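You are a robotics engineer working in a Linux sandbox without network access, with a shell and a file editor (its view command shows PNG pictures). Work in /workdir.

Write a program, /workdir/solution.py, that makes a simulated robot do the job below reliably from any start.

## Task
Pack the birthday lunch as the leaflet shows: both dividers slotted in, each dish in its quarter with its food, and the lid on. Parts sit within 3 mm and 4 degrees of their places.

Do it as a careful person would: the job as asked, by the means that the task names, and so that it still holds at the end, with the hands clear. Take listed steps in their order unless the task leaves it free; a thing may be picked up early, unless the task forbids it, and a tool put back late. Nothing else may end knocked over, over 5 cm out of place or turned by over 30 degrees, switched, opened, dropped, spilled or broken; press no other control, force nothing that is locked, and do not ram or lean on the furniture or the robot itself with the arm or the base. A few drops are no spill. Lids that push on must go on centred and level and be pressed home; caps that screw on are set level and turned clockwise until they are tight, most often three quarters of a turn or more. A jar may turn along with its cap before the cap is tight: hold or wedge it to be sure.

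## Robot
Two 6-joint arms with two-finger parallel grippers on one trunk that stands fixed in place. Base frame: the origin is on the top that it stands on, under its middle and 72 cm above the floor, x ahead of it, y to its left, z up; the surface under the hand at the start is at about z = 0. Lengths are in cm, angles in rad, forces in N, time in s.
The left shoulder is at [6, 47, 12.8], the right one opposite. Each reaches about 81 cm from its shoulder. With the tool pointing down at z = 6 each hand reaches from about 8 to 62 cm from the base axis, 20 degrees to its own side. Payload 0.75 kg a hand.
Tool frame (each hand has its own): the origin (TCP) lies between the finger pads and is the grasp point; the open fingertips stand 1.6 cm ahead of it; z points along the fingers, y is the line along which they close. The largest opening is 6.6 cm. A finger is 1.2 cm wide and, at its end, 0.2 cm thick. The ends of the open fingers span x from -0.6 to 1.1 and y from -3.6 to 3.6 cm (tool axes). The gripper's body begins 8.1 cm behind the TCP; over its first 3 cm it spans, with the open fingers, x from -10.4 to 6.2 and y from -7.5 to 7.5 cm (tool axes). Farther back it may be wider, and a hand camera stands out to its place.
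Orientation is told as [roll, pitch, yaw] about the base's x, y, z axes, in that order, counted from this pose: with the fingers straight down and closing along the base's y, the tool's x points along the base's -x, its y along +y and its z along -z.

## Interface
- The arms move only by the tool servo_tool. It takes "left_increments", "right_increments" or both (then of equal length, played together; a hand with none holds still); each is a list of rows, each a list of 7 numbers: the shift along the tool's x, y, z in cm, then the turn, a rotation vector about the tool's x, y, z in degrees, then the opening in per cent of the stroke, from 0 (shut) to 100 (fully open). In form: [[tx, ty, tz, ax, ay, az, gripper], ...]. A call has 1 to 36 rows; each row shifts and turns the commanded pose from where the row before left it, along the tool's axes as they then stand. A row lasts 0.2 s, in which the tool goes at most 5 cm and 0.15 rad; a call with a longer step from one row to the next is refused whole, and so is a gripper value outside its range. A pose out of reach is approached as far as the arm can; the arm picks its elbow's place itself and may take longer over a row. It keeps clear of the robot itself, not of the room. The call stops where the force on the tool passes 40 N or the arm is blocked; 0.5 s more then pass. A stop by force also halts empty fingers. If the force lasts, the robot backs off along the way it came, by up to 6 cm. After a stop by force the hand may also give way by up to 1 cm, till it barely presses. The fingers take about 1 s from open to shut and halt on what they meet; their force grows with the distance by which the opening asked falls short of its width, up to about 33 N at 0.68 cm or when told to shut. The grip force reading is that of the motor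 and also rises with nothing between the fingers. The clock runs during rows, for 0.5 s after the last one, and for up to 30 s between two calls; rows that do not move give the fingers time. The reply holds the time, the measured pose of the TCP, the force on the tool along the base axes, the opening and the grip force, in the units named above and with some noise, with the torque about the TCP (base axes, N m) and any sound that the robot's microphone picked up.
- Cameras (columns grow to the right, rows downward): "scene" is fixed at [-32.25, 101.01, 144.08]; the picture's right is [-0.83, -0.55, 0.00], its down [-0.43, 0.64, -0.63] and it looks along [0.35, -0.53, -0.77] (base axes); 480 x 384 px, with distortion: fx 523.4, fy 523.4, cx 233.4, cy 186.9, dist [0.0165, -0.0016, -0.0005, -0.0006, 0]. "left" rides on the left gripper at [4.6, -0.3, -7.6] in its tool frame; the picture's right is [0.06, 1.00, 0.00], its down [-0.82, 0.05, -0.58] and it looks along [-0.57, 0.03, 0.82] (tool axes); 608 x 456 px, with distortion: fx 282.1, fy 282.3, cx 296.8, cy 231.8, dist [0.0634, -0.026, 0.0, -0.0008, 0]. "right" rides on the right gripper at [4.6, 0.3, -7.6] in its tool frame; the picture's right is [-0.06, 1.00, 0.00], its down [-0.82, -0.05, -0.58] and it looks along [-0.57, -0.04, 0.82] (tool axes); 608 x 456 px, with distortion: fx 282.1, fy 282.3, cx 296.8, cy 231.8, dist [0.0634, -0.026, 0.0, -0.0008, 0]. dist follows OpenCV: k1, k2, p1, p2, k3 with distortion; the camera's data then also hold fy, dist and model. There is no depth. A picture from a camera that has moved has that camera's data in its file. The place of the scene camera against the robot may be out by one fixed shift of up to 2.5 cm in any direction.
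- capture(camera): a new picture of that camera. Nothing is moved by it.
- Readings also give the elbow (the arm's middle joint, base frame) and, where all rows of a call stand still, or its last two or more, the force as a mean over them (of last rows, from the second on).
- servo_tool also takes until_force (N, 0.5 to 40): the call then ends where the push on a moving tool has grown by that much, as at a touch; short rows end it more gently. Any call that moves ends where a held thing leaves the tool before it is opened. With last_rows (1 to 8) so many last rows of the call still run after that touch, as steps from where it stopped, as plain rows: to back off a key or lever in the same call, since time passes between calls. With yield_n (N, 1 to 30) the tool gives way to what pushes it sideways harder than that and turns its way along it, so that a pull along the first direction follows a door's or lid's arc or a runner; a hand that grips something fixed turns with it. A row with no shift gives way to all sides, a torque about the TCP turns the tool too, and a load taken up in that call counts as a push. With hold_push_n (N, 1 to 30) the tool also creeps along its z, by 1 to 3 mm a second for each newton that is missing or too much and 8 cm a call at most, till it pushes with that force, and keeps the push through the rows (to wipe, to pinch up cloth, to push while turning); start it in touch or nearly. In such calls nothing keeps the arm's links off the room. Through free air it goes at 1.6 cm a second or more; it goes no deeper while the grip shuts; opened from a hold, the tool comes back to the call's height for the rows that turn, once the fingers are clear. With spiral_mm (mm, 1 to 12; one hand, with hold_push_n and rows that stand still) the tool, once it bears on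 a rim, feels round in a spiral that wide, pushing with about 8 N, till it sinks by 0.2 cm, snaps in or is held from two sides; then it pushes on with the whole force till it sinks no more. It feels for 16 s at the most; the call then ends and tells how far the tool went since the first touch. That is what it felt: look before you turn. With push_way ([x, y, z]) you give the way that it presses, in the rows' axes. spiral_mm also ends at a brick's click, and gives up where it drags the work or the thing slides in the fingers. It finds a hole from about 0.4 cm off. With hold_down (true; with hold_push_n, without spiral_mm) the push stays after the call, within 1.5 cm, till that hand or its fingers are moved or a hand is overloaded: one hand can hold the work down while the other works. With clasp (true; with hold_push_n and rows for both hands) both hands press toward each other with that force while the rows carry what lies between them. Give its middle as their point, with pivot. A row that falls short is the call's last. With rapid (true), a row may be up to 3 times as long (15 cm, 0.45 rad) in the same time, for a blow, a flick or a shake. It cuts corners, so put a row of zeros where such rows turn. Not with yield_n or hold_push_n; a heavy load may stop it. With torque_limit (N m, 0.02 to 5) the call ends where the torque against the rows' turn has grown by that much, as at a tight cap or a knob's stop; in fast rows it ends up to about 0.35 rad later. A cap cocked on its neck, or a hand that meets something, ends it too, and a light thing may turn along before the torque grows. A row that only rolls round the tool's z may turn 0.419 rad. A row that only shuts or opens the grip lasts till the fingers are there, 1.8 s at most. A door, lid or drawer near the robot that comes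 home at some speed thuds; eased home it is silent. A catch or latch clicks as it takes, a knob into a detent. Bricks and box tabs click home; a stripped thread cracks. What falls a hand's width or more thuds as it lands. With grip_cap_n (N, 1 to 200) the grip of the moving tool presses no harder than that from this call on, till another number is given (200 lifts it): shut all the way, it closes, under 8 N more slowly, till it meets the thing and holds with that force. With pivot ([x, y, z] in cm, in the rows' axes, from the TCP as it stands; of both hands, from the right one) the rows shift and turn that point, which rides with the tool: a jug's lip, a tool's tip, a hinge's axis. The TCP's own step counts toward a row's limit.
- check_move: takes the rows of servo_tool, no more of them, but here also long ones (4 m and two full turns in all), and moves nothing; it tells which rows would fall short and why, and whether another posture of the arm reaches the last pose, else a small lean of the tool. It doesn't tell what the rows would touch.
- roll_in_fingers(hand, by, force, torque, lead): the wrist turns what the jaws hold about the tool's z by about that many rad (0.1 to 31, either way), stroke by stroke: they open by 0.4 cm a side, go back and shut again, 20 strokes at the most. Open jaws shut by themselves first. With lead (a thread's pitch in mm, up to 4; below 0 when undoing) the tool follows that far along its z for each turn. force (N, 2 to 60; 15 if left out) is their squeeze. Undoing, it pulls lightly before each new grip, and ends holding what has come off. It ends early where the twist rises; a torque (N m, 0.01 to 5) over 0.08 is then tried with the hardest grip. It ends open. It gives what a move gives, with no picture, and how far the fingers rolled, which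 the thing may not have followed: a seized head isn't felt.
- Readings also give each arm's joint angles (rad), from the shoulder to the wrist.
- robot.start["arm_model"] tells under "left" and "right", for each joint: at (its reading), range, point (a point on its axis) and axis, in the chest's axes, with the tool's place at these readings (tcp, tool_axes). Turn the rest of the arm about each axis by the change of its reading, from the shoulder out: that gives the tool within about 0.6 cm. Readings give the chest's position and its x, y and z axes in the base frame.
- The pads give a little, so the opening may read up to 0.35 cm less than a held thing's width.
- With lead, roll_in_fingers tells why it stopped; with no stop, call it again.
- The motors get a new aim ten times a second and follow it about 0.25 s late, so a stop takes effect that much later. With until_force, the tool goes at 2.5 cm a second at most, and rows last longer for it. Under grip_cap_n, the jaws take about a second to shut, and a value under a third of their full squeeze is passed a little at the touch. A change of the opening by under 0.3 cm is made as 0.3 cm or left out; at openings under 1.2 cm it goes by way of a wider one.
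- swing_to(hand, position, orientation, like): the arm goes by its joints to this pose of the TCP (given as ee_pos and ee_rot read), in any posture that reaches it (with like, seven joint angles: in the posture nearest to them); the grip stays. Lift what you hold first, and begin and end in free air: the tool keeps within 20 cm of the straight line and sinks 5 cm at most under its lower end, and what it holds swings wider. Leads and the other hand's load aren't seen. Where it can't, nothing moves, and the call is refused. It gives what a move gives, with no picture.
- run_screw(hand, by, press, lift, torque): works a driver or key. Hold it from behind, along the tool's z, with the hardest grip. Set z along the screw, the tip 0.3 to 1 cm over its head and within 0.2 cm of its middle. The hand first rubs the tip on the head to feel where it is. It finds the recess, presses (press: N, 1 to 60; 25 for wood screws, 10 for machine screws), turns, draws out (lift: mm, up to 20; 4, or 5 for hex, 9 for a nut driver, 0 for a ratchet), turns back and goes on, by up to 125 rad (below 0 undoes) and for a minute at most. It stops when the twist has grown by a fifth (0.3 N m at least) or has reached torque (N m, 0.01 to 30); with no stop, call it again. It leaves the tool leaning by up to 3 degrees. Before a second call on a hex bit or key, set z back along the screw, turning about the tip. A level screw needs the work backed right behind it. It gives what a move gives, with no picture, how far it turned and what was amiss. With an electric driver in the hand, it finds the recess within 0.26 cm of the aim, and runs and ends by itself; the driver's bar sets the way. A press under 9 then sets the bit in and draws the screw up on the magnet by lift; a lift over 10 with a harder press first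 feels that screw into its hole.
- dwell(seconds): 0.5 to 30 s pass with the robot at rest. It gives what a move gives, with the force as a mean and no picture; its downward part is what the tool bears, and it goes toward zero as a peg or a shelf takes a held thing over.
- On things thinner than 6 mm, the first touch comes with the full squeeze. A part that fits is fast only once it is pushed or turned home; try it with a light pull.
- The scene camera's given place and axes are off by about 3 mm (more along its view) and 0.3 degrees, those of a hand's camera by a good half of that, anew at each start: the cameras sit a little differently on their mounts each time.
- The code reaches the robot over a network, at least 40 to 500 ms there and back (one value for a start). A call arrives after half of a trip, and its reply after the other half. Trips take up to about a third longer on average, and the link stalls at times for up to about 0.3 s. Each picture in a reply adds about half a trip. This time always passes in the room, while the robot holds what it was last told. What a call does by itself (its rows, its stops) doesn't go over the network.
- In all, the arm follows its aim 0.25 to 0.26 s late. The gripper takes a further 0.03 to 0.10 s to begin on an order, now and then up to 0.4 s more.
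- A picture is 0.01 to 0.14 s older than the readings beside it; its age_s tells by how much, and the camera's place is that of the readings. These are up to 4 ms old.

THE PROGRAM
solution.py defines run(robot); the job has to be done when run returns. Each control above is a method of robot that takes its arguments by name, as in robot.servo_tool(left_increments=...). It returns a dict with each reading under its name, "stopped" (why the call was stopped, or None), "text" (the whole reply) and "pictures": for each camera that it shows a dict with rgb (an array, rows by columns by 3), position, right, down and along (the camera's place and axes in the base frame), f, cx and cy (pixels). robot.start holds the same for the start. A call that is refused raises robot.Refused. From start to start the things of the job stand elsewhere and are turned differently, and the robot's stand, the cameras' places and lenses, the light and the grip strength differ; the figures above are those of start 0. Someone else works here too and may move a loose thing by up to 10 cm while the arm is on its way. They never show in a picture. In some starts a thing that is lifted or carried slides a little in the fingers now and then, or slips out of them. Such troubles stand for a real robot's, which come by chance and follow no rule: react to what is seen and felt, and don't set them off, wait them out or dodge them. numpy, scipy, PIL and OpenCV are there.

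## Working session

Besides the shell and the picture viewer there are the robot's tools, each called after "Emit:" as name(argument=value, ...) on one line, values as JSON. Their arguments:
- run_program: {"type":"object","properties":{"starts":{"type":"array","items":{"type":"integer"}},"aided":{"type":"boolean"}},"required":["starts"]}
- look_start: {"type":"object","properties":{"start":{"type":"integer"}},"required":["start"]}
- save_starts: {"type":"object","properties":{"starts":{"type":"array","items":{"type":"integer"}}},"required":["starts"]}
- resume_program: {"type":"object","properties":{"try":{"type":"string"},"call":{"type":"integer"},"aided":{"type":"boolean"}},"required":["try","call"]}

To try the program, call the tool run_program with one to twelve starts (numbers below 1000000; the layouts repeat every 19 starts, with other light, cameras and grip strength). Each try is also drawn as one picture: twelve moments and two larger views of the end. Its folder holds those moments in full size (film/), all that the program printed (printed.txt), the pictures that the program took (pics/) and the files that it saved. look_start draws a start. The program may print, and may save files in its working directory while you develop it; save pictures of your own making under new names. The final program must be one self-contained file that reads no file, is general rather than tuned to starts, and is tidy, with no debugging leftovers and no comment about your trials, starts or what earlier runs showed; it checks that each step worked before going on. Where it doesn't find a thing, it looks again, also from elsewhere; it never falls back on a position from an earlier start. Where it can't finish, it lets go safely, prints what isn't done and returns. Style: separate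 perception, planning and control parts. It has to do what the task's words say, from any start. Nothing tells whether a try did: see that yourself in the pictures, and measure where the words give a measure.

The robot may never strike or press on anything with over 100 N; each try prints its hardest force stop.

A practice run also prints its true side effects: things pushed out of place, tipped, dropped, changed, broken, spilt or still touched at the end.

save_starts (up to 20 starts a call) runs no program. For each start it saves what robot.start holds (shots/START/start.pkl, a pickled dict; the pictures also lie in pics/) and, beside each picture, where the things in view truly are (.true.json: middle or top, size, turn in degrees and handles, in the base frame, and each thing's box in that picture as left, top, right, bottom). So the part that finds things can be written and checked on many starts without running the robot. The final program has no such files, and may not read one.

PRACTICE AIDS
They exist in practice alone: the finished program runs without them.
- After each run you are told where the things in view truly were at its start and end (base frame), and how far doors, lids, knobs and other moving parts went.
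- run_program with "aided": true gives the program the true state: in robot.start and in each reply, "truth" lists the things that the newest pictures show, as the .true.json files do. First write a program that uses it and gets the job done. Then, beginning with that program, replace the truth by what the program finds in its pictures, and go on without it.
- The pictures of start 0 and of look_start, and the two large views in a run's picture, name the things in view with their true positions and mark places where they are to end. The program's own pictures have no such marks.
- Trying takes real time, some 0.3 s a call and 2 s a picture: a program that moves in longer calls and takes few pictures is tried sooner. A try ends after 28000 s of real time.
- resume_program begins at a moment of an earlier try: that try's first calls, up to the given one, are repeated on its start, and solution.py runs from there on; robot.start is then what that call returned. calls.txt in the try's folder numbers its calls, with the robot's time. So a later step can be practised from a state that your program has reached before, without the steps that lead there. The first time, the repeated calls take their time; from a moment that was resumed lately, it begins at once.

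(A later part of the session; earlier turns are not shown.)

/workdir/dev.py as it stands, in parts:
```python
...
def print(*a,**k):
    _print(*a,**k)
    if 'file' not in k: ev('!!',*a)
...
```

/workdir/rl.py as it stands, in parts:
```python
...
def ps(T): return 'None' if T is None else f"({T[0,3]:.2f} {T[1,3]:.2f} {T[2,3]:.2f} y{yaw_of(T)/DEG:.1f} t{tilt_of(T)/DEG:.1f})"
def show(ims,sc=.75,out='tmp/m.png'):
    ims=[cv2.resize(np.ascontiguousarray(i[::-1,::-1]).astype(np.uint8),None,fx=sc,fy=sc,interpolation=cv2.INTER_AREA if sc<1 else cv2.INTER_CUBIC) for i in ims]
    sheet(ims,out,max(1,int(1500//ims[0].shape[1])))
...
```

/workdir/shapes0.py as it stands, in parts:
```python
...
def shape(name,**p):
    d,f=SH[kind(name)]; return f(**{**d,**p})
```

Emit:
run_program(starts=[152,153,154,155,156,157,158,159,160,161,162,163], aided=false)

```text
start 152: the program ran to its end; ended at 953 s after 650 calls; force stops 0; side effects: none; picture: runs/036_start152/film.png
truly, at the start (base frame, cm): lacquer lunch case middle [27.2, -3.6, 2.8], turned -88.0 degrees; long divider middle [29.5, -20.0, 2.8], turned 0.0 degrees; short divider middle [29.5, -24.4, 2.8], turned 0.0 degrees; blue oblong dish middle [44.2, 35.3, 1.8], turned -102.0 degrees; green oblong dish middle [41.6, 23.1, 1.8], turned -102.0 degrees; white round dish middle [35.4, 33.1, 2.2], turned -102.0 degrees; pink round dish middle [32.8, 20.9, 2.2], turned -102.0 degrees; grilled salmon piece middle [25.5, 39.8, 1.8], turned -102.0 degrees; omelette slice middle [22.4, 39.8, 2.0], turned 169.0 degrees; omelette slice middle [19.3, 25.5, 2.0], turned 139.0 degrees; simmered pumpkin piece middle [32.0, 41.5, 2.3], turned -102.0 degrees; moulded rice middle [26.6, 31.4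, 2.4], turned -156.0 degrees; lacquer lid middle [30.5, -38.5, 1.5], turned 0.0 degrees; cypress serving board middle [33.0, 29.5, 0.4], turned -102.0 degrees; divider stand middle [29.5, -22.2, 1.0], turned 0.0 degrees; birthday lunch leaflet middle [56.2, -1.8, 13.3], turned -92.0 degrees
truly, at the end (base frame, cm): lacquer lunch case middle [27.1, -4.0, 2.8], turned -88.0 degrees; long divider middle [27.1, -4.0, 2.6], turned -88.0 degrees; short divider middle [27.1, -4.1, 2.6], turned 2.0 degrees; blue oblong dish middle [31.7, 1.9, 1.6], turned -88.0 degrees; green oblong dish middle [22.4, -9.9, 1.6], turned 93.0 degrees; white round dish middle [32.0, -9.7, 2.0], turned 82.0 degrees; pink round dish middle [22.1, 1.6, 2.0], turned 174.0 degrees; grilled salmon piece middle [31.7, 2.1, 2.0], turned -86.0 degrees; omelette slice middle [22.5, -8.0, 2.2], turned -89.0 degrees; omelette slice middle [22.5, -11.9, 2.2], turned -89.0 degrees; simmered pumpkin piece middle [32.0, -9.7, 2.5], turned 92.0 degrees; moulded rice middle [22.1, 1.6, 2.6], turned -160.0 degrees; lacquer lid middle [27.1, -4.0, 6.4], turned 92.0 degrees; cypress serving board middle [33.0, 29.5, 0.4], turned -102.0 degrees; divider stand middle [29.5, -22.3, 1.0], turned 0.0 degrees
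Off their places: long divider 0.2 mm 0.1 deg, short divider 1.2 mm 0.1 deg, pink dish 1.4 mm 0.0 deg, white dish 0.5 mm 0.0 deg, green dish 1.6 mm 1.6 deg, blue dish 1.1 mm 0.3 deg, omelette 0.9 mm 1.4 deg, omelette 1.9 mm 0.4 deg, salmon 1.5 mm 1.8 deg, rice 1.3 mm 0.1 deg, pumpkin 0.8 mm 0.1 deg, lid 0.8 mm 0.2 deg
The lunch is packed.

start 153: the program ran to its end; ended at 1392 s after 732 calls; force stops 0; side effects: none; picture: runs/036_start153/film.png
truly, at the start (base frame, cm): lacquer lunch case middle [26.6, -18.3, 2.8], turned -95.0 degrees; long divider middle [28.4, -34.9, 2.8], turned 1.0 degrees; short divider middle [28.5, -39.3, 2.8], turned 1.0 degrees; blue oblong dish middle [44.2, 20.3, 1.8], turned -102.0 degrees; green oblong dish middle [41.6, 8.1, 1.8], turned -102.0 degrees; white round dish middle [35.4, 18.1, 2.2], turned -102.0 degrees; pink round dish middle [32.8, 5.8, 2.2], turned -102.0 degrees; grilled salmon piece middle [25.5, 24.8, 1.8], turned -102.0 degrees; omelette slice middle [23.0, 26.9, 2.0], turned 169.0 degrees; omelette slice middle [8.9, 4.2, 1.2], turned 155.0 degrees; simmered pumpkin piece middle [37.1, 24.2, 2.3], turned 166.0 degrees; moulded rice middle [28.5, 12.6, 2.4], turned -102.0 degrees; lacquer lid middle [30.5, -53.5, 1.5], turned 0.0 degrees; cypress serving board middle [33.0, 14.5, 0.4], turned -102.0 degrees; divider stand middle [28.5, -37.1, 1.0], turned 1.0 degrees; birthday lunch leaflet middle [56.8, -15.8, 13.3], turned -91.0 degrees
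truly, at the end (base frame, cm): lacquer lunch case middle [26.5, -18.4, 2.8], turned -94.0 degrees; simmered pumpkin piece middle [30.8, -24.5, 2.5], turned 175.0 degrees; lacquer lid middle [26.5, -18.4, 6.4], turned 86.0 degrees; divider stand middle [28.4, -37.2, 1.0], turned 1.0 degrees; cypress serving board middle [33.0, 14.5, 0.4], turned -102.0 degrees; birthday lunch leaflet middle [56.8, -15.8, 13.3], turned -91.0 degrees
short divider: the short divider has slid in the fingers
white dish: the white dish is no longer where it was
white dish: the white dish lies elsewhere than it was seen
Off their places: long divider 0.2 mm 0.1 deg, short divider 1.0 mm 0.1 deg, pink dish 0.5 mm 0.0 deg, white dish 0.9 mm 0.0 deg, green dish 1.2 mm 0.6 deg, blue dish 1.1 mm 0.5 deg, omelette 1.0 mm 0.4 deg, omelette 1.0 mm 0.2 deg, salmon 0.9 mm 0.9 deg, rice 0.8 mm 0.4 deg, pumpkin 0.5 mm 0.4 deg, lid 1.8 mm 0.1 deg
The lunch is packed.

start 154: the program ran to its end; ended at 1077 s after 761 calls; force stops 0; side effects: none; picture: runs/036_start154/film.png
truly, at the start (base frame, cm): lacquer lunch case middle [26.8, -6.1, 2.8], turned -93.0 degrees; long divider middle [29.5, -25.0, 2.8], turned 0.0 degrees; short divider middle [29.5, -29.4, 2.8], turned 0.0 degrees; blue oblong dish middle [44.2, 30.3, 1.8], turned -102.0 degrees; green oblong dish middle [41.6, 18.1, 1.8], turned -102.0 degrees; white round dish middle [35.4, 28.1, 2.2], turned -102.0 degrees; pink round dish middle [32.8, 15.8, 2.2], turned -102.0 degrees; grilled salmon piece middle [24.8, 41.4, 1.7], turned -40.0 degrees; omelette slice middle [23.6, 26.0, 2.0], turned -102.0 degrees; omelette slice middle [16.5, 15.8, 1.7], turned -42.0 degrees; simmered pumpkin piece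 middle [36.5, 35.7, 2.3], turned 51.0 degrees; moulded rice middle [28.5, 22.6, 2.4], turned -102.0 degrees; lacquer lid middle [30.5, -43.5, 1.5], turned 0.0 degrees; birthday lunch leaflet middle [55.5, -5.0, 13.3], turned -90.0 degrees; divider stand middle [29.5, -27.2, 1.0], turned 0.0 degrees; cypress serving board middle [33.0, 24.5, 0.4], turned -102.0 degrees
truly, at the end (base frame, cm): lacquer lunch case middle [26.7, -6.3, 2.8], turned -93.0 degrees; simmered pumpkin piece middle [31.2, -12.3, 2.5], turned -93.0 degrees; lacquer lid middle [26.7, -6.3, 6.4], turned 87.0 degrees; divider stand middle [29.5, -27.2, 1.0], turned 0.0 degrees; cypress serving board middle [33.0, 24.5, 0.4], turned -102.0 degrees
white dish: the white dish is no longer where it was
white dish: the white dish is not where it was seen
Off their places: long divider 0.1 mm 0.0 deg, short divider 0.8 mm 0.1 deg, pink dish 0.8 mm 0.0 deg, white dish 0.5 mm 0.0 deg, green dish 1.2 mm 0.6 deg, blue dish 0.7 mm 0.3 deg, omelette 1.0 mm 1.3 deg, omelette 1.7 mm 0.8 deg, salmon 1.6 mm 0.7 deg, rice 1.1 mm 0.3 deg, pumpkin 1.3 mm 0.1 deg, lid 0.6 mm 0.2 deg
The lunch is packed.

start 155: the program ran to its end; ended at 903 s after 613 calls; force stops 0; side effects: none; picture: runs/036_start155/film.png
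truly, at the start (base frame, cm): lacquer lunch case middle [26.9, -1.0, 2.8], turned -94.0 degrees; long divider middle [29.5, -20.0, 2.8], turned 0.0 degrees; short divider middle [29.5, -24.4, 2.8], turned 0.0 degrees; blue oblong dish middle [45.0, 35.6, 1.8], turned -104.0 degrees; green oblong dish middle [42.0, 23.5, 1.8], turned -104.0 degrees; white round dish middle [36.2, 33.6, 2.2], turned -104.0 degrees; pink round dish middle [33.2, 21.5, 2.2], turned -104.0 degrees; grilled salmon piece middle [30.4, 41.5, 1.8], turned 93.0 degrees; omelette slice middle [24.3, 31.9, 2.0], turned -104.0 degrees; omelette slice middle [16.1, 20.0, 1.7], turned -120.0 degrees; simmered pumpkin piece middle [38.3, 46.8, 1.5], turned -11.0 degrees; moulded rice middle [29.1, 28.3, 2.4], turned -104.0 degrees; lacquer lid middle [30.5, -38.5, 1.5], turned 0.0 degrees; birthday lunch leaflet middle [57.1, -0.4, 13.3], turned -91.0 degrees; divider stand middle [29.5, -22.2, 1.0], turned 0.0 degrees; cypress serving board middle [33.7, 30.1, 0.4], turned -104.0 degrees
truly, at the end (base frame, cm): lacquer lunch case middle [26.8, -1.2, 2.8], turned -94.0 degrees; long divider middle [26.8, -1.2, 2.6], turned -94.0 degrees; short divider middle [26.7, -1.3, 2.6], turned -4.0 degrees; blue oblong dish middle [32.0, 4.1, 1.6], turned -95.0 degrees; green oblong dish middle [21.7, -6.6, 1.6], turned 86.0 degrees; white round dish middle [31.1, -7.5, 2.0], turned 145.0 degrees; pink round dish middle [22.4, 4.9, 2.0], turned 164.0 degrees; grilled salmon piece middle [31.9, 4.1, 2.0], turned -93.0 degrees; omelette slice middle [21.9, -4.7, 2.2], turned -94.0 degrees; omelette slice middle [21.5, -8.7, 2.2], turned -96.0 degrees; simmered pumpkin piece middle [31.0, -7.4, 2.5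], turned 86.0 degrees; lacquer lid middle [26.8, -1.2, 6.4], turned 86.0 degrees; cypress serving board middle [33.7, 30.1, 0.4], turned -104.0 degrees; divider stand middle [29.5, -22.3, 1.0], turned 0.0 degrees
Off their places: long divider 1.0 mm 0.3 deg, short divider 0.7 mm 0.0 deg, pink dish 1.1 mm 0.0 deg, white dish 1.2 mm 0.0 deg, green dish 0.8 mm 0.1 deg, blue dish 0.5 mm 0.8 deg, omelette 0.8 mm 1.4 deg, omelette 1.2 mm 0.2 deg, salmon 1.4 mm 0.7 deg, rice 1.6 mm 0.1 deg, pumpkin 1.1 mm 0.6 deg, lid 1.3 mm 0.0 deg
The lunch is packed.

start 156: the program ran to its end; ended at 803 s after 576 calls; force stops 0; side effects: none; picture: runs/036_start156/film.png
truly, at the start (base frame, cm): lacquer lunch case middle [27.2, -6.3, 2.8], turned -93.0 degrees; long divider middle [29.5, -25.0, 2.8], turned 0.0 degrees; short divider middle [29.5, -29.4, 2.8], turned 0.0 degrees; blue oblong dish middle [44.2, 30.3, 1.8], turned -102.0 degrees; green oblong dish middle [41.6, 18.1, 1.8], turned -102.0 degrees; white round dish middle [35.4, 28.1, 2.2], turned -102.0 degrees; pink round dish middle [32.8, 15.8, 2.2], turned -102.0 degrees; grilled salmon piece middle [27.5, 33.7, 1.8], turned 69.0 degrees; omelette slice middle [22.4, 38.9, 2.0], turned 93.0 degrees; omelette slice middle [18.3, 17.3, 2.0], turned 71.0 degrees; simmered pumpkin piece middle [32.7, 40.8, 1.9], turned -59.0 degrees; moulded rice middle [28.5, 22.6, 2.4], turned -102.0 degrees; lacquer lid middle [30.5, -43.5, 1.5], turned 0.0 degrees; cypress serving board middle [33.0, 24.5, 0.4], turned -102.0 degrees; birthday lunch leaflet middle [55.5, -5.0, 13.3], turned -90.0 degrees; divider stand middle [29.5, -27.2, 1.0], turned 0.0 degrees
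truly, at the end (base frame, cm): lacquer lunch case middle [27.0, -6.8, 2.8], turned -94.0 degrees; simmered pumpkin piece middle [31.4, -12.9, 2.5], turned 86.0 degrees; lacquer lid middle [26.9, -6.8, 6.4], turned 86.0 degrees; divider stand middle [29.5, -27.1, 1.0], turned 0.0 degrees; cypress serving board middle [33.0, 24.5, 0.4], turned -102.0 degrees
short divider: the short divider is not where it was seen
Off their places: long divider 0.5 mm 0.1 deg, short divider 0.9 mm 0.0 deg, pink dish 0.8 mm 0.0 deg, white dish 1.1 mm 0.0 deg, green dish 0.6 mm 2.1 deg, blue dish 0.6 mm 0.7 deg, omelette 1.4 mm 0.7 deg, omelette 1.3 mm 0.1 deg, salmon 0.7 mm 1.1 deg, rice 0.7 mm 0.1 deg, pumpkin 1.3 mm 0.3 deg, lid 0.3 mm 0.1 deg
The lunch is packed.

start 157: the program ran to its end; ended at 1023 s after 682 calls; force stops 0; side effects: none; picture: runs/036_start157/film.png
truly, at the start (base frame, cm): lacquer lunch case middle [28.0, -5.0, 2.8], turned -90.0 degrees; long divider middle [28.3, -24.8, 2.8], turned 1.0 degrees; short divider middle [28.3, -29.2, 2.8], turned 1.0 degrees; blue oblong dish middle [44.2, 30.3, 1.8], turned -102.0 degrees; green oblong dish middle [41.6, 18.1, 1.8], turned -102.0 degrees; white round dish middle [35.4, 28.1, 2.2], turned -102.0 degrees; pink round dish middle [32.8, 15.8, 2.2], turned -102.0 degrees; grilled salmon piece middle [25.3, 39.0, 1.8], turned -178.0 degrees; omelette slice middle [16.4, 36.3, 1.2], turned 128.0 degrees; omelette slice middle [15.3, 19.2, 1.2], turned -83.0 degrees; simmered pumpkin piece middle [32.0, 36.5, 2.3], turned -102.0 degrees; moulded rice middle [28.5, 22.6, 2.4], turned -102.0 degrees; lacquer lid middle [30.5, -43.5, 1.5], turned 0.0 degrees; cypress serving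 board middle [33.0, 24.5, 0.4], turned -102.0 degrees; birthday lunch leaflet middle [55.9, -5.3, 13.3], turned -91.0 degrees; divider stand middle [28.3, -27.0, 1.0], turned 1.0 degrees
truly, at the end (base frame, cm): lacquer lunch case middle [28.1, -5.3, 2.8], turned -90.0 degrees; simmered pumpkin piece middle [32.7, -11.1, 2.5], turned -90.0 degrees; lacquer lid middle [28.1, -5.3, 6.4], turned 90.0 degrees; divider stand middle [28.3, -27.1, 1.0], turned 1.0 degrees; cypress serving board middle [33.0, 24.5, 0.4], turned -102.0 degrees
lid: the lid has slid in the fingers
Off their places: long divider 0.4 mm 0.0 deg, short divider 0.3 mm 0.1 deg, pink dish 0.8 mm 0.0 deg, white dish 1.1 mm 0.0 deg, green dish 0.7 mm 0.8 deg, blue dish 0.5 mm 0.5 deg, omelette 1.2 mm 1.0 deg, omelette 1.3 mm 0.8 deg, salmon 0.6 mm 0.4 deg, rice 0.7 mm 0.4 deg, pumpkin 1.3 mm 0.3 deg, lid 1.4 mm 0.0 deg
The lunch is packed.

start 158: the program ran to its end; ended at 1423 s after 877 calls; force stops 0; side effects: none; picture: runs/036_start158/film.png
truly, at the start (base frame, cm): lacquer lunch case middle [26.7, -16.5, 2.8], turned -95.0 degrees; long divider middle [29.3, -35.5, 2.8], turned 0.0 degrees; short divider middle [29.3, -39.9, 2.8], turned 0.0 degrees; blue oblong dish middle [44.2, 20.3, 1.8], turned -102.0 degrees; green oblong dish middle [41.6, 8.1, 1.8], turned -102.0 degrees; white round dish middle [35.4, 18.1, 2.2], turned -102.0 degrees; pink round dish middle [32.8, 5.9, 2.2], turned -102.0 degrees; grilled salmon piece middle [25.5, 24.8, 1.8], turned -102.0 degrees; omelette slice middle [13.2, 31.8, 1.2], turned -141.0 degrees; omelette slice middle [17.3, 17.3, 1.2], turned 22.0 degrees; simmered pumpkin piece middle [32.0, 26.5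, 2.3], turned -102.0 degrees; moulded rice middle [28.5, 12.6, 2.4], turned -102.0 degrees; lacquer lid middle [30.5, -53.5, 1.5], turned 0.0 degrees; divider stand middle [29.3, -37.7, 1.0], turned 0.0 degrees; cypress serving board middle [33.0, 14.5, 0.4], turned -102.0 degrees; birthday lunch leaflet middle [56.9, -16.1, 13.3], turned -92.0 degrees
truly, at the end (base frame, cm): lacquer lunch case middle [26.8, -16.5, 2.8], turned -95.0 degrees; simmered pumpkin piece middle [30.9, -22.7, 2.5], turned 175.0 degrees; lacquer lid middle [26.8, -16.5, 6.4], turned 85.0 degrees; divider stand middle [29.3, -37.6, 1.0], turned 0.0 degrees; cypress serving board middle [33.0, 14.5, 0.4], turned -102.0 degrees; birthday lunch leaflet middle [56.9, -16.1, 13.3], turned -92.0 degrees
pink dish: the right arm stopped: stopped in row 7 (right hand): the held thing left the tool; the commanded pose is now the measured one
The pink dish slipped out of the fingers.
green dish: the green dish is not where it was seen
salmon: the salmon is not where it was seen
salmon: the salmon is not where it was seen
salmon: the salmon is not where it was seen
pumpkin: the pumpkin is not where it was seen
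Off their places: long divider 0.5 mm 0.0 deg, short divider 0.2 mm 0.0 deg, pink dish 1.7 mm 0.0 deg, white dish 0.4 mm 0.0 deg, green dish 1.0 mm 0.6 deg, blue dish 0.5 mm 0.2 deg, omelette 0.5 mm 0.3 deg, omelette 1.5 mm 1.1 deg, salmon 0.3 mm 0.4 deg, rice 1.3 mm 0.5 deg, pumpkin 0.9 mm 0.6 deg, lid 1.8 mm 0.1 deg
The lunch is packed.

start 159: the program ran to its end; ended at 982 s after 553 calls; force stops 0; side effects: none; picture: runs/036_start159/film.png
truly, at the start (base frame, cm): lacquer lunch case middle [26.9, -8.5, 2.8], turned -89.0 degrees; long divider middle [29.5, -25.0, 2.8], turned 0.0 degrees; short divider middle [29.5, -29.4, 2.8], turned 0.0 degrees; blue oblong dish middle [44.2, 30.3, 1.8], turned -102.0 degrees; green oblong dish middle [41.6, 18.1, 1.8], turned -102.0 degrees; white round dish middle [35.4, 28.1, 2.2], turned -102.0 degrees; pink round dish middle [32.8, 15.8, 2.2], turned -102.0 degrees; grilled salmon piece middle [26.6, 33.5, 1.8], turned -53.0 degrees; omelette slice middle [17.0, 34.6, 1.2], turned 78.0 degrees; omelette slice middle [10.8, 15.5, 1.2], turned 121.0 degrees; simmered pumpkin piece middle [35.4, 40.2, 1.9], turned -123.0 degrees; moulded rice middle [27.2, 25.3, 2.4], turned -65.0 degrees; lacquer lid middle [30.5, -43.5, 1.5], turned 0.0 degrees; divider stand middle [29.5, -27.2, 1.0], turned 0.0 degrees; cypress serving board middle [33.0, 24.5, 0.4], turned -102.0 degrees; birthday lunch leaflet middle [55.5, -5.0, 13.3], turned -90.0 degrees
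truly, at the end (base frame, cm): lacquer lunch case middle [26.8, -8.7, 2.8], turned -89.0 degrees; simmered pumpkin piece middle [31.8, -14.3, 2.5], turned -179.0 degrees; lacquer lid middle [26.8, -8.7, 6.4], turned 91.0 degrees; divider stand middle [29.5, -27.2, 1.0], turned 0.0 degrees; cypress serving board middle [33.0, 24.5, 0.4], turned -102.0 degrees
Off their places: long divider 0.1 mm 0.2 deg, short divider 0.7 mm 0.1 deg, pink dish 0.3 mm 0.0 deg, white dish 0.9 mm 0.0 deg, green dish 0.6 mm 0.4 deg, blue dish 1.3 mm 1.1 deg, omelette 0.6 mm 0.5 deg, omelette 1.2 mm 0.1 deg, salmon 1.3 mm 1.6 deg, rice 0.6 mm 0.1 deg, pumpkin 1.2 mm 0.7 deg, lid 0.6 mm 0.1 deg
The lunch is packed.

start 160: the program ran to its end; ended at 839 s after 522 calls; force stops 0; side effects: none; picture: runs/036_start160/film.png
truly, at the start (base frame, cm): lacquer lunch case middle [28.0, 15.0, 2.8], turned -90.0 degrees; long divider middle [28.0, -4.9, 2.8], turned -4.0 degrees; short divider middle [27.7, -9.3, 2.8], turned -4.0 degrees; blue oblong dish middle [44.2, 50.3, 1.8], turned -102.0 degrees; green oblong dish middle [41.6, 38.1, 1.8], turned -102.0 degrees; white round dish middle [35.4, 48.1, 2.2], turned -102.0 degrees; pink round dish middle [32.8, 35.9, 2.2], turned -102.0 degrees; grilled salmon piece middle [25.5, 54.8, 1.8], turned -102.0 degrees; omelette slice middle [18.3, 58.7, 1.2], turned -108.0 degrees; omelette slice middle [15.4, 33.6, 1.6], turned -157.0 degrees; simmered pumpkin piece middle [36.0, 55.7, 2.3], turned 103.0 degrees; moulded rice middle [25.1, 46.9, 2.4], turned -41.0 degrees; lacquer lid middle [30.5, -23.5, 1.5], turned 0.0 degrees; cypress serving board middle [33.0, 44.5, 0.4], turned -102.0 degrees; birthday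 lunch leaflet middle [56.9, 15.3, 13.3], turned -90.0 degrees
truly, at the end (base frame, cm): lacquer lunch case middle [28.1, 15.3, 2.8], turned -90.0 degrees; long divider middle [28.1, 15.3, 2.6], turned -90.0 degrees; short divider middle [28.1, 15.3, 2.6], turned 0.0 degrees; blue oblong dish middle [32.8, 21.1, 1.6], turned 90.0 degrees; green oblong dish middle [23.5, 9.6, 1.6], turned 91.0 degrees; white round dish middle [32.9, 9.5, 2.0], turned 169.0 degrees; pink round dish middle [23.5, 21.0, 2.0], turned 168.0 degrees; grilled salmon piece middle [32.8, 21.0, 2.0], turned -88.0 degrees; simmered pumpkin piece middle [32.9, 9.5, 2.5], turned 0.0 degrees; lacquer lid middle [28.1, 15.3, 6.4], turned 90.0 degrees; cypress serving board middle [33.0, 44.5, 0.4], turned -102.0 degrees; divider stand middle [27.8, -6.9, 1.0], turned -4.0 degrees; birthday lunch leaflet middle [56.9, 15.3, 13.3], turned -90.0 degrees
Off their places: long divider 0.4 mm 0.0 deg, short divider 0.4 mm 0.1 deg, pink dish 1.0 mm 0.0 deg, white dish 0.5 mm 0.0 deg, green dish 1.6 mm 0.6 deg, blue dish 0.6 mm 0.5 deg, omelette 1.1 mm 0.4 deg, omelette 1.0 mm 0.7 deg, salmon 0.7 mm 1.0 deg, rice 1.5 mm 0.1 deg, pumpkin 0.4 mm 0.8 deg, lid 1.6 mm 0.1 deg
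The lunch is packed.

start 161: the program ran to its end; ended at 1102 s after 659 calls; force stops 0; side effects: none; picture: runs/036_start161/film.png
truly, at the start (base frame, cm): lacquer lunch case middle [28.0, -5.0, 2.8], turned -90.0 degrees; long divider middle [29.0, -25.2, 2.8], turned -6.0 degrees; short divider middle [28.6, -29.6, 2.8], turned -6.0 degrees; blue oblong dish middle [44.2, 30.3, 1.8], turned -102.0 degrees; green oblong dish middle [41.6, 18.1, 1.8], turned -102.0 degrees; white round dish middle [32.4, 25.6, 2.2], turned -42.0 degrees; pink round dish middle [32.8, 15.8, 2.2], turned -102.0 degrees; grilled salmon piece middle [25.5, 34.8, 1.8], turned -102.0 degrees; omelette slice middle [16.4, 33.1, 1.2], turned -36.0 degrees; omelette slice middle [12.7, 18.0, 1.2], turned -108.0 degrees; simmered pumpkin piece middle [35.4, 40.4, 1.8], turned 44.0 degrees; moulded rice middle [25.1, 28.3, 2.4], turned 0.0 degrees; lacquer lid middle [30.5, -43.5, 1.5], turned 0.0 degrees; birthday lunch leaflet middle [55.5, -5.0, 13.3], turned -90.0 degrees; divider stand middle [28.8, -27.4, 1.0], turned -6.0 degrees; cypress serving board middle [33.0, 24.5, 0.4], turned -102.0 degrees
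truly, at the end (base frame, cm): lacquer lunch case middle [28.2, -5.0, 2.8], turned -90.0 degrees; simmered pumpkin piece middle [32.9, -10.7, 2.5], turned -90.0 degrees; lacquer lid middle [28.2, -5.0, 6.4], turned 90.0 degrees; divider stand middle [28.7, -27.6, 1.0], turned -6.0 degrees; cypress serving board middle [33.0, 24.5, 0.4], turned -102.0 degrees
blue dish: the left arm stopped: stopped in row 1 (left hand): the held thing left the tool; the commanded pose is now the measured one
The blue dish slipped out of the fingers.
omelette: the omelette is no longer where it was
omelette: the omelette lies elsewhere than it was seen
pumpkin: the left arm stopped: stopped in row 6 (left hand): the held thing left the tool; the commanded pose is now the measured one
The pumpkin slipped out of the fingers.
Off their places: long divider 0.6 mm 0.1 deg, short divider 0.7 mm 0.0 deg, pink dish 1.0 mm 0.0 deg, white dish 0.7 mm 0.0 deg, green dish 0.5 mm 1.3 deg, blue dish 1.3 mm 0.4 deg, omelette 1.3 mm 1.5 deg, omelette 0.7 mm 0.0 deg, salmon 0.8 mm 1.1 deg, rice 1.2 mm 0.1 deg, pumpkin 1.9 mm 0.1 deg, lid 0.9 mm 0.0 deg
The lunch is packed.

start 162: the program ran to its end; ended at 559 s after 262 calls; force stops 0; side effects: shokado box is still touched; picture: runs/036_start162/film.png
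truly, at the start (base frame, cm): lacquer lunch case middle [27.3, -7.3, 2.8], turned -91.0 degrees; long divider middle [29.1, -25.6, 2.8], turned 0.0 degrees; short divider middle [29.1, -30.0, 2.8], turned 0.0 degrees; blue oblong dish middle [44.5, 30.5, 1.8], turned -102.0 degrees; green oblong dish middle [42.0, 18.2, 1.8], turned -102.0 degrees; white round dish middle [35.8, 28.2, 2.2], turned -102.0 degrees; pink round dish middle [33.3, 15.9, 2.2], turned -102.0 degrees; grilled salmon piece middle [25.8, 34.8, 1.8], turned -102.0 degrees; omelette slice middle [22.5, 37.3, 2.0], turned -82.0 degrees; omelette slice middle [15.2, 23.6, 1.2], turned 66.0 degrees; simmered pumpkin piece middle [36.1, 40.2, 1.9], turned -129.0 degrees; moulded rice middle [29.0, 22.6, 2.4], turned -102.0 degrees; lacquer lid middle [30.5, -43.5, 1.5], turned 0.0 degrees; cypress serving board middle [33.4, 24.6, 0.4], turned -102.0 degrees; birthday lunch leaflet middle [57.2, -9.5, 13.3], turned -86.0 degrees; divider stand middle [29.1, -27.8, 1.0], turned 0.0 degrees
truly, at the end (base frame, cm): lacquer lunch case middle [15.4, 0.1, 5.2], turned -172.0 degrees; long divider middle [14.5, 3.5, 4.1], turned 167.0 degrees; short divider middle [29.1, -30.1, 2.8], turned -1.0 degrees; blue oblong dish middle [44.3, 32.0, 1.8], turned -108.0 degrees; green oblong dish middle [40.5, 20.2, 1.8], turned -108.0 degrees; white round dish middle [35.4, 30.7, 2.2], turned -108.0 degrees; pink round dish middle [31.6, 18.8, 2.2], turned -108.0 degrees; grilled salmon piece middle [26.2, 38.4, 1.8], turned -108.0 degrees; omelette slice middle [23.1, 41.2, 2.0], turned -88.0 degrees; omelette slice middle [15.2, 23.6, 1.2], turned 67.0 degrees; simmered pumpkin piece middle [36.7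, 42.6, 1.9], turned -130.0 degrees; moulded rice middle [28.0, 26.0, 2.4], turned -108.0 degrees; lacquer lid middle [30.5, -43.5, 1.5], turned 0.0 degrees; divider stand middle [29.1, -27.9, 1.0], turned -1.0 degrees; cypress serving board middle [32.7, 27.5, 0.4], turned -108.0 degrees
long divider: the long divider did not go all the way down
long divider: the long divider is not where it was seen
long divider: the long divider is not where it was seen
long divider: the long divider is not where it was seen
long divider: the long divider is not where it was seen
long divider: matmul: Input operand 0 does not have enough dimensions (has 0, gufunc core with signature (n?,k),(k,m?)->(n?,m?) requires 1)
long divider: matmul: Input operand 0 does not have enough dimensions (has 0, gufunc core with signature (n?,k),(k,m?)->(n?,m?) requires 1)
long divider: the long divider is not where it was seen
long divider: the long divider is not where it was seen
long divider: the long divider is not where it was seen
long divider: the fingers closed on 1.07 cm instead of the long divider
long divider: the fingers closed on 1.05 cm instead of the long divider
long divider: the left arm stopped: stopped in row 3 (left hand): the arm was blocked; the commanded pose is now the measured one
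long divider: the left arm stopped: stopped in row 4 (left hand): the arm was blocked; the commanded pose is now the measured one
long divider: the left arm stopped: stopped in row 28 (left hand): the arm was blocked; the commanded pose is now the measured one
long divider: the left arm stopped: stopped in row 5 (left hand): the arm was blocked; the commanded pose is now the measured one
Stopped: the long divider could not be put in its place.
Off their places: 
Not done: long divider, short divider, pink dish, white dish, green dish, blue dish, omelette, omelette, salmon, rice, pumpkin, lid.

start 163: the program ran to its end; ended at 905 s after 559 calls; force stops 0; side effects: none; picture: runs/036_start163/film.png
truly, at the start (base frame, cm): lacquer lunch case middle [27.5, 4.3, 2.8], turned -91.0 degrees; long divider middle [29.5, -15.0, 2.8], turned 0.0 degrees; short divider middle [29.5, -19.4, 2.8], turned 0.0 degrees; blue oblong dish middle [44.2, 40.3, 1.8], turned -102.0 degrees; green oblong dish middle [41.6, 28.1, 1.8], turned -102.0 degrees; white round dish middle [35.4, 38.1, 2.2], turned -102.0 degrees; pink round dish middle [32.8, 25.9, 2.2], turned -102.0 degrees; grilled salmon piece middle [25.5, 44.8, 1.8], turned -102.0 degrees; omelette slice middle [23.6, 36.0, 2.0], turned -102.0 degrees; omelette slice middle [14.6, 31.8, 1.2], turned -119.0 degrees; simmered pumpkin piece middle [32.0, 46.5, 2.3], turned -102.0 degrees; moulded rice middle [28.5, 32.6, 2.4], turned -102.0 degrees; lacquer lid middle [30.5, -33.5, 1.5], turned 0.0 degrees; cypress serving board middle [33.0, 34.5, 0.4], turned -102.0 degrees; divider stand middle [29.5, -17.2, 1.0], turned 0.0 degrees; birthday lunch leaflet middle [56.4, 3.5, 13.3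], turned -91.0 degrees
truly, at the end (base frame, cm): lacquer lunch case middle [27.6, 3.9, 2.8], turned -91.0 degrees; long divider middle [27.6, 3.9, 2.6], turned -91.0 degrees; short divider middle [27.6, 3.9, 2.6], turned -1.0 degrees; blue oblong dish middle [32.4, 9.5, 1.6], turned -93.0 degrees; green oblong dish middle [22.7, -1.8, 1.6], turned 89.0 degrees; white round dish middle [32.2, -2.0, 2.0], turned 17.0 degrees; pink round dish middle [23.0, 9.8, 2.0], turned 151.0 degrees; grilled salmon piece middle [32.4, 9.5, 2.0], turned -90.0 degrees; omelette slice middle [22.7, 0.2, 2.2], turned -92.0 degrees; omelette slice middle [22.5, -3.7, 2.2], turned -91.0 degrees; simmered pumpkin piece middle [32.1, -2.1, 2.5], turned 88.0 degrees; moulded rice middle [23.0, 9.8, 2.6], turned -91.0 degrees; lacquer lid middle [27.5, 3.9, 6.4], turned 89.0 degrees; cypress serving board middle [33.0, 34.5, 0.4], turned -102.0 degrees; divider stand middle [29.5, -17.4, 1.0], turned 0.0 degrees
pumpkin: the left arm stopped: stopped in row 16 (left hand): the held thing left the tool; the commanded pose is now the measured one
The pumpkin slipped out of the fingers.
Off their places: long divider 1.6 mm 0.0 deg, short divider 0.6 mm 0.2 deg, pink dish 0.6 mm 0.0 deg, white dish 0.8 mm 0.0 deg, green dish 0.8 mm 0.2 deg, blue dish 1.1 mm 1.3 deg, omelette 1.3 mm 0.8 deg, omelette 0.8 mm 0.3 deg, salmon 1.3 mm 1.2 deg, rice 0.6 mm 0.0 deg, pumpkin 1.7 mm 0.2 deg, lid 3.1 mm 0.1 deg
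The lunch is packed.
```

View /workdir/runs/036_start162/film.png

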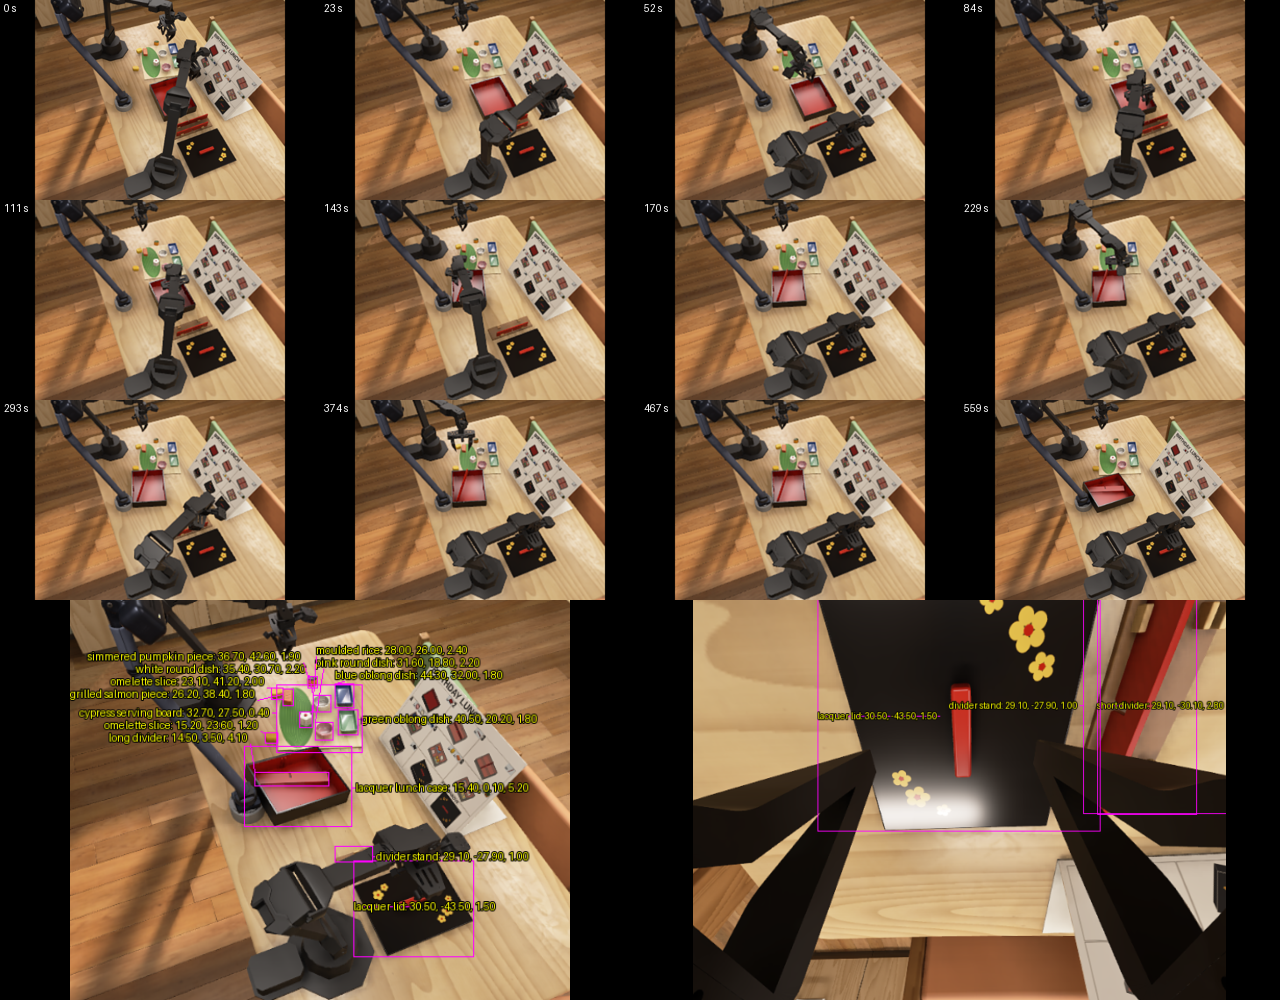

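```bash
cd /workdir && ls runs/036_start162 runs/036_start162/film && ls runs/036_start162/pics | tr '\n' ' ' && sed -n 1,130p runs/036_start162/calls.txt | cut -c1-150
```

```text
runs/036_start162:
calls.txt
film
film.png
pics
printed.txt
solution.py

runs/036_start162/film:
00_0s.png
01_23s.png
02_52s.png
03_84s.png
04_111s.png
05_143s.png
06_170s.png
07_229s.png
08_293s.png
09_374s.png
10_467s.png
11_559s.png
000_left.json 000_left.png 000_right.json 000_right.png 000_scene.json 000_scene.png 006_left.json 006_left.png 008_left.json 008_left.png 011_left.json 011_left.png 016_right.json 016_right.png 018_right.json 018_right.png 021_right.json 021_right.png 023_right.json 023_right.png 026_right.json 026_right.png 028_right.json 028_right.png 033_left.json 033_left.png 038_left.json 038_left.png 043_left.json 043_left.png 048_right.json 048_right.png 051_right.json 051_right.png 054_right.json 054_right.png 058_right.json 058_right.png 064_right.json 064_right.png 066_right.json 066_right.png 071_right.json 071_right.png 083_right.json 083_right.png 094_right.json 094_right.png 096_right.json 096_right.png 102_left.json 102_left.png 104_left.json 104_left.png 109_right.json 109_right.png 111_right.json 111_right.png 116_left.json 116_left.png 118_left.json 118_left.png 123_right.json 123_right.png 125_right.json 125_right.png 130_left.json 130_left.png 132_left.json 132_left.png 135_left.json 135_left.png 137_left.json 137_left.png 139_left.json 139_left.png 142_left.json 142_left.png 144_left.json 144_left.png 146_left.json 146_left.png 149_left.json 149_left.png 151_left.json 151_left.png 155_right.json 155_right.png 158_right.json 158_right.png 160_right.json 160_right.png 162_right.json 162_right.png 164_right.json 164_right.png 167_right.json 167_right.png 169_right.json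 169_right.png 171_right.json 171_right.png 173_right.json 173_right.png 176_right.json 176_right.png 178_right.json 178_right.png 180_right.json 180_right.png 182_right.json 182_right.png 185_right.json 185_right.png 187_right.json 187_right.png 189_right.json 189_right.png 191_right.json 191_right.png 196_left.json 196_left.png 198_left.json 198_left.png 200_left.json 200_left.png 203_left.json 203_left.png 205_left.json 205_left.png 207_left.json 207_left.png 209_left.json 209_left.png 212_left.json 212_left.png 214_left.json 214_left.png 216_left.json 216_left.png 220_right.json 220_right.png 223_right.json 223_right.png 227_left.json 227_left.png 229_left.json 229_left.png 231_left.json 231_left.png 236_left.json 236_left.png 244_right.json 244_right.png 246_right.json 246_right.png 251_left.json 251_left.png 253_left.json 253_left.png 255_left.json 255_left.png 259_left.json 259_left.png 266_left.json 266_left.png 268_left.json 268_left.png 270_left.json 270_left.png 274_left.json 274_left.png 278_left.json 278_left.png 281_left.json 281_left.png 285_left.json 285_left.png 289_left.json 289_left.png 292_left.json 292_left.png 295_left.json 295_left.png 1 1.0 s swing_to
2 3.9 s servo_tool
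3 4.9 s swing_to
4 6.9 s servo_tool
5 7.3 s capture
6 9.3 s servo_tool
7 9.7 s capture
8 12.1 s servo_tool
9 12.4 s capture
10 14.6 s servo_tool
11 15.7 s swing_to
12 18.3 s servo_tool
13 18.6 s capture
14 20.7 s servo_tool
15 21.0 s capture
16 23.5 s servo_tool
17 23.8 s capture
18 27.3 s servo_tool
19 27.6 s capture
20 31.2 s servo_tool
21 31.5 s capture
22 35.7 s servo_tool
23 36.0 s capture
24 38.9 s servo_tool
25 40.0 s swing_to
26 43.7 s servo_tool
27 44.0 s capture
28 52.3 s servo_tool
29 55.7 s servo_tool
30 56.1 s capture
31 64.4 s servo_tool
32 71.0 s servo_tool
33 71.3 s capture
34 79.0 s servo_tool
35 80.0 s swing_to
36 83.6 s servo_tool
37 84.0 s capture
38 85.8 s servo_tool
39 86.2 s capture
40 92.7 s servo_tool
41 93.0 s capture
42 95.3 s servo_tool
43 96.3 s servo_tool
44 97.5 s servo_tool
45 97.8 s capture
46 100.1 s servo_tool
47 102.0 s servo_tool
48 103.8 s servo_tool
49 104.2 s capture
50 108.2 s servo_tool
51 108.5 s capture
52 110.8 s servo_tool
53 111.8 s servo_tool
54 113.0 s servo_tool
55 113.5 s capture
56 115.5 s servo_tool
57 116.8 s servo_tool
58 118.0 s servo_tool
59 119.8 s servo_tool
60 121.9 s servo_tool
61 127.8 s servo_tool
62 129.7 s servo_tool
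63 131.1 s servo_tool
64 132.4 s servo_tool
65 132.7 s capture
66 135.8 s servo_tool
67 137.5 s servo_tool
68 138.7 s servo_tool
69 140.5 s servo_tool
70 142.2 s servo_tool
71 143.4 s servo_tool
72 144.5 s swing_to
73 148.7 s servo_tool
74 149.0 s capture
75 150.8 s servo_tool
76 151.1 s capture
77 156.2 s servo_tool
78 157.3 s swing_to
79 160.3 s servo_tool
80 160.6 s capture
81 164.3 s servo_tool
82 164.6 s capture
83 170.3 s servo_tool
84 171.4 s swing_to
85 174.7 s servo_tool
86 175.0 s capture
87 176.9 s servo_tool
88 177.2 s capture
89 182.5 s servo_tool
90 183.8 s swing_to
91 186.8 s servo_tool
92 187.2 s capture
93 191.5 s servo_tool
94 191.8 s capture
95 198.0 s servo_tool
96 199.1 s swing_to
97 202.4 s servo_tool
98 202.7 s capture
99 204.5 s servo_tool
100 204.8 s capture
101 210.5 s servo_tool
102 211.5 s swing_to
103 214.6 s servo_tool
104 214.9 s capture
105 220.3 s servo_tool
106 220.7 s capture
107 229.2 s servo_tool
108 229.6 s capture
109 231.4 s servo_tool
110 231.7 s capture
111 235.8 s servo_tool
112 236.1 s capture
113 242.0 s servo_tool
114 242.3 s capture
115 247.0 s servo_tool
116 247.3 s capture
117 252.2 s servo_tool
118 252.6 s capture
119 259.4 s servo_tool
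120 259.8 s capture
121 264.7 s servo_tool
122 265.1 s capture
123 269.0 s servo_tool
124 270.0 s swing_to
125 272.5 s servo_tool
126 272.8 s capture
127 277.1 s servo_tool
128 277.4 s capture
129 279.2 s servo_tool
130 279.6 s capture
```

```bash
cd /workdir && cat > tmp/mm.py <<'E'
import sys,cv2,numpy as np
d=sys.argv[1]; s=float(sys.argv[2]); ims=[]
for n in sys.argv[3:]:
    im=cv2.imread(f'{d}/{n}.png'); im=cv2.resize(im,(int(608*s),int(456*s))); cv2.putText(im,n,(5,20),0,0.6,(0,255,255),2); ims.append(im)
c=max(1,int(1300//ims[0].shape[1]))
while len(ims)%c: ims.append(ims[0]*0)
cv2.imwrite('tmp/m.png',np.vstack([np.hstack(ims[i:i+c]) for i in range(0,len(ims),c)]))
E
./py tmp/mm.py runs/036_start162 1.0 pics/064_right pics/066_right pics/071_right pics/083_right film/04_111s film/05_143s
```

```text
(no output)
```

View /workdir/tmp/m.png

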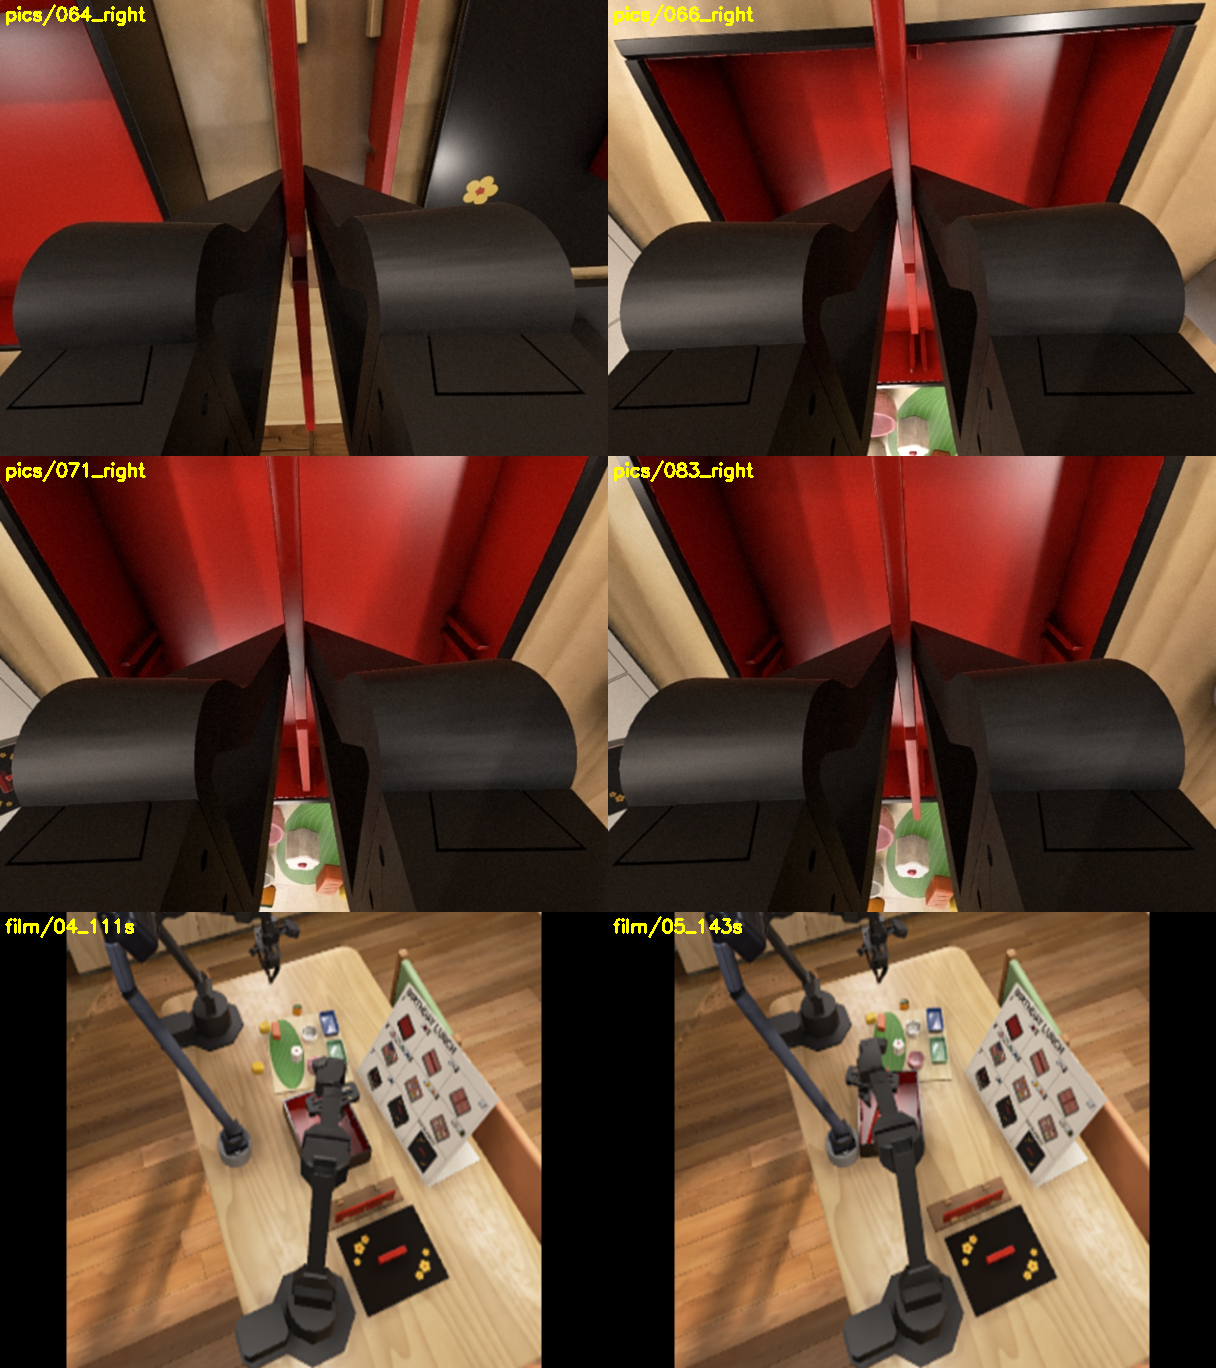

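```bash
cd /workdir && cat > solution.py <<'E'
def show(robot, tag):
    r = robot.capture(camera="right")
    for t in r.get("truth", []):
        if t["name"] in ("long divider", "lacquer lunch case"):
            print(tag, {k: v for k, v in t.items() if k in ("name", "centre", "foot_top_z", "yaw", "tilt")})
    return r

def run(robot):
    s = robot.start
    print({k: s.get(k) for k in ("time", "right_ee_pos", "right_ee_rot", "right_ft_force", "right_moment", "right_grip_width", "stopped")})
    show(robot, "now")
E
```

```text
(no output)
```

Emit:
resume_program(try="runs/036_start162", call=58, aided=true)

```text
start 162: the program ran to its end; ended at 119 s after 1 calls; force stops 0; side effects: shokado long is still touched; picture: runs/037_start162/film.png
truly, at the start (base frame, cm): lacquer lunch case middle [27.3, -7.3, 2.8], turned -91.0 degrees; long divider middle [29.1, -25.6, 2.8], turned 0.0 degrees; short divider middle [29.1, -30.0, 2.8], turned 0.0 degrees; blue oblong dish middle [44.5, 30.5, 1.8], turned -102.0 degrees; green oblong dish middle [42.0, 18.2, 1.8], turned -102.0 degrees; white round dish middle [35.8, 28.2, 2.2], turned -102.0 degrees; pink round dish middle [33.3, 15.9, 2.2], turned -102.0 degrees; grilled salmon piece middle [25.8, 34.8, 1.8], turned -102.0 degrees; omelette slice middle [22.5, 37.3, 2.0], turned -82.0 degrees; omelette slice middle [15.2, 23.6, 1.2], turned 66.0 degrees; simmered pumpkin piece middle [36.1, 40.2, 1.9], turned -129.0 degrees; moulded rice middle [29.0, 22.6, 2.4], turned -102.0 degrees; lacquer lid middle [30.5, -43.5, 1.5], turned 0.0 degrees; cypress serving board middle [33.4, 24.6, 0.4], turned -102.0 degrees; birthday lunch leaflet middle [57.2, -9.5, 13.3], turned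 -86.0 degrees; divider stand middle [29.1, -27.8, 1.0], turned 0.0 degrees
truly, at the end (base frame, cm): lacquer lunch case middle [27.4, -4.9, 2.8], turned -91.0 degrees; long divider middle [27.4, -5.3, 5.6], turned -91.0 degrees; short divider middle [29.1, -30.1, 2.8], turned -1.0 degrees; blue oblong dish middle [44.5, 30.5, 1.8], turned -102.0 degrees; green oblong dish middle [42.0, 18.2, 1.8], turned -102.0 degrees; white round dish middle [35.8, 28.2, 2.2], turned -102.0 degrees; pink round dish middle [33.3, 15.9, 2.2], turned -102.0 degrees; grilled salmon piece middle [25.8, 34.8, 1.8], turned -102.0 degrees; omelette slice middle [22.5, 37.3, 2.0], turned -82.0 degrees; omelette slice middle [15.2, 23.6, 1.2], turned 66.0 degrees; simmered pumpkin piece middle [36.1, 40.2, 1.9], turned -129.0 degrees; moulded rice middle [29.0, 22.6, 2.4], turned -102.0 degrees; lacquer lid middle [30.5, -43.5, 1.5], turned 0.0 degrees; divider stand middle [29.1, -27.9, 1.0], turned -1.0 degrees; cypress serving board middle [33.4, 24.6, 0.4], turned -102.0 degrees; birthday lunch leaflet middle [57.2, -9.5, 13.3], turned -86.0 degrees
{'time': 118.0, 'right_ee_pos': [27.11, -8.26, 8.2], 'right_ee_rot': [0.037, -0.105, 1.429], 'right_ft_force': [0.7, 0.8, 0.7], 'right_moment': [-0.08, 0.04, 0.02], 'right_grip_width': 0.41, 'stopped': None}
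now {'name': 'lacquer lunch case', 'centre': [27.4, -4.9, 2.8], 'yaw': -91.0, 'tilt': 0, 'foot_top_z': [0.0, 5.5]}
now {'name': 'long divider', 'centre': [27.4, -5.3, 5.6], 'yaw': -91.0, 'tilt': 16, 'foot_top_z': [0.6, 10.6]}
```

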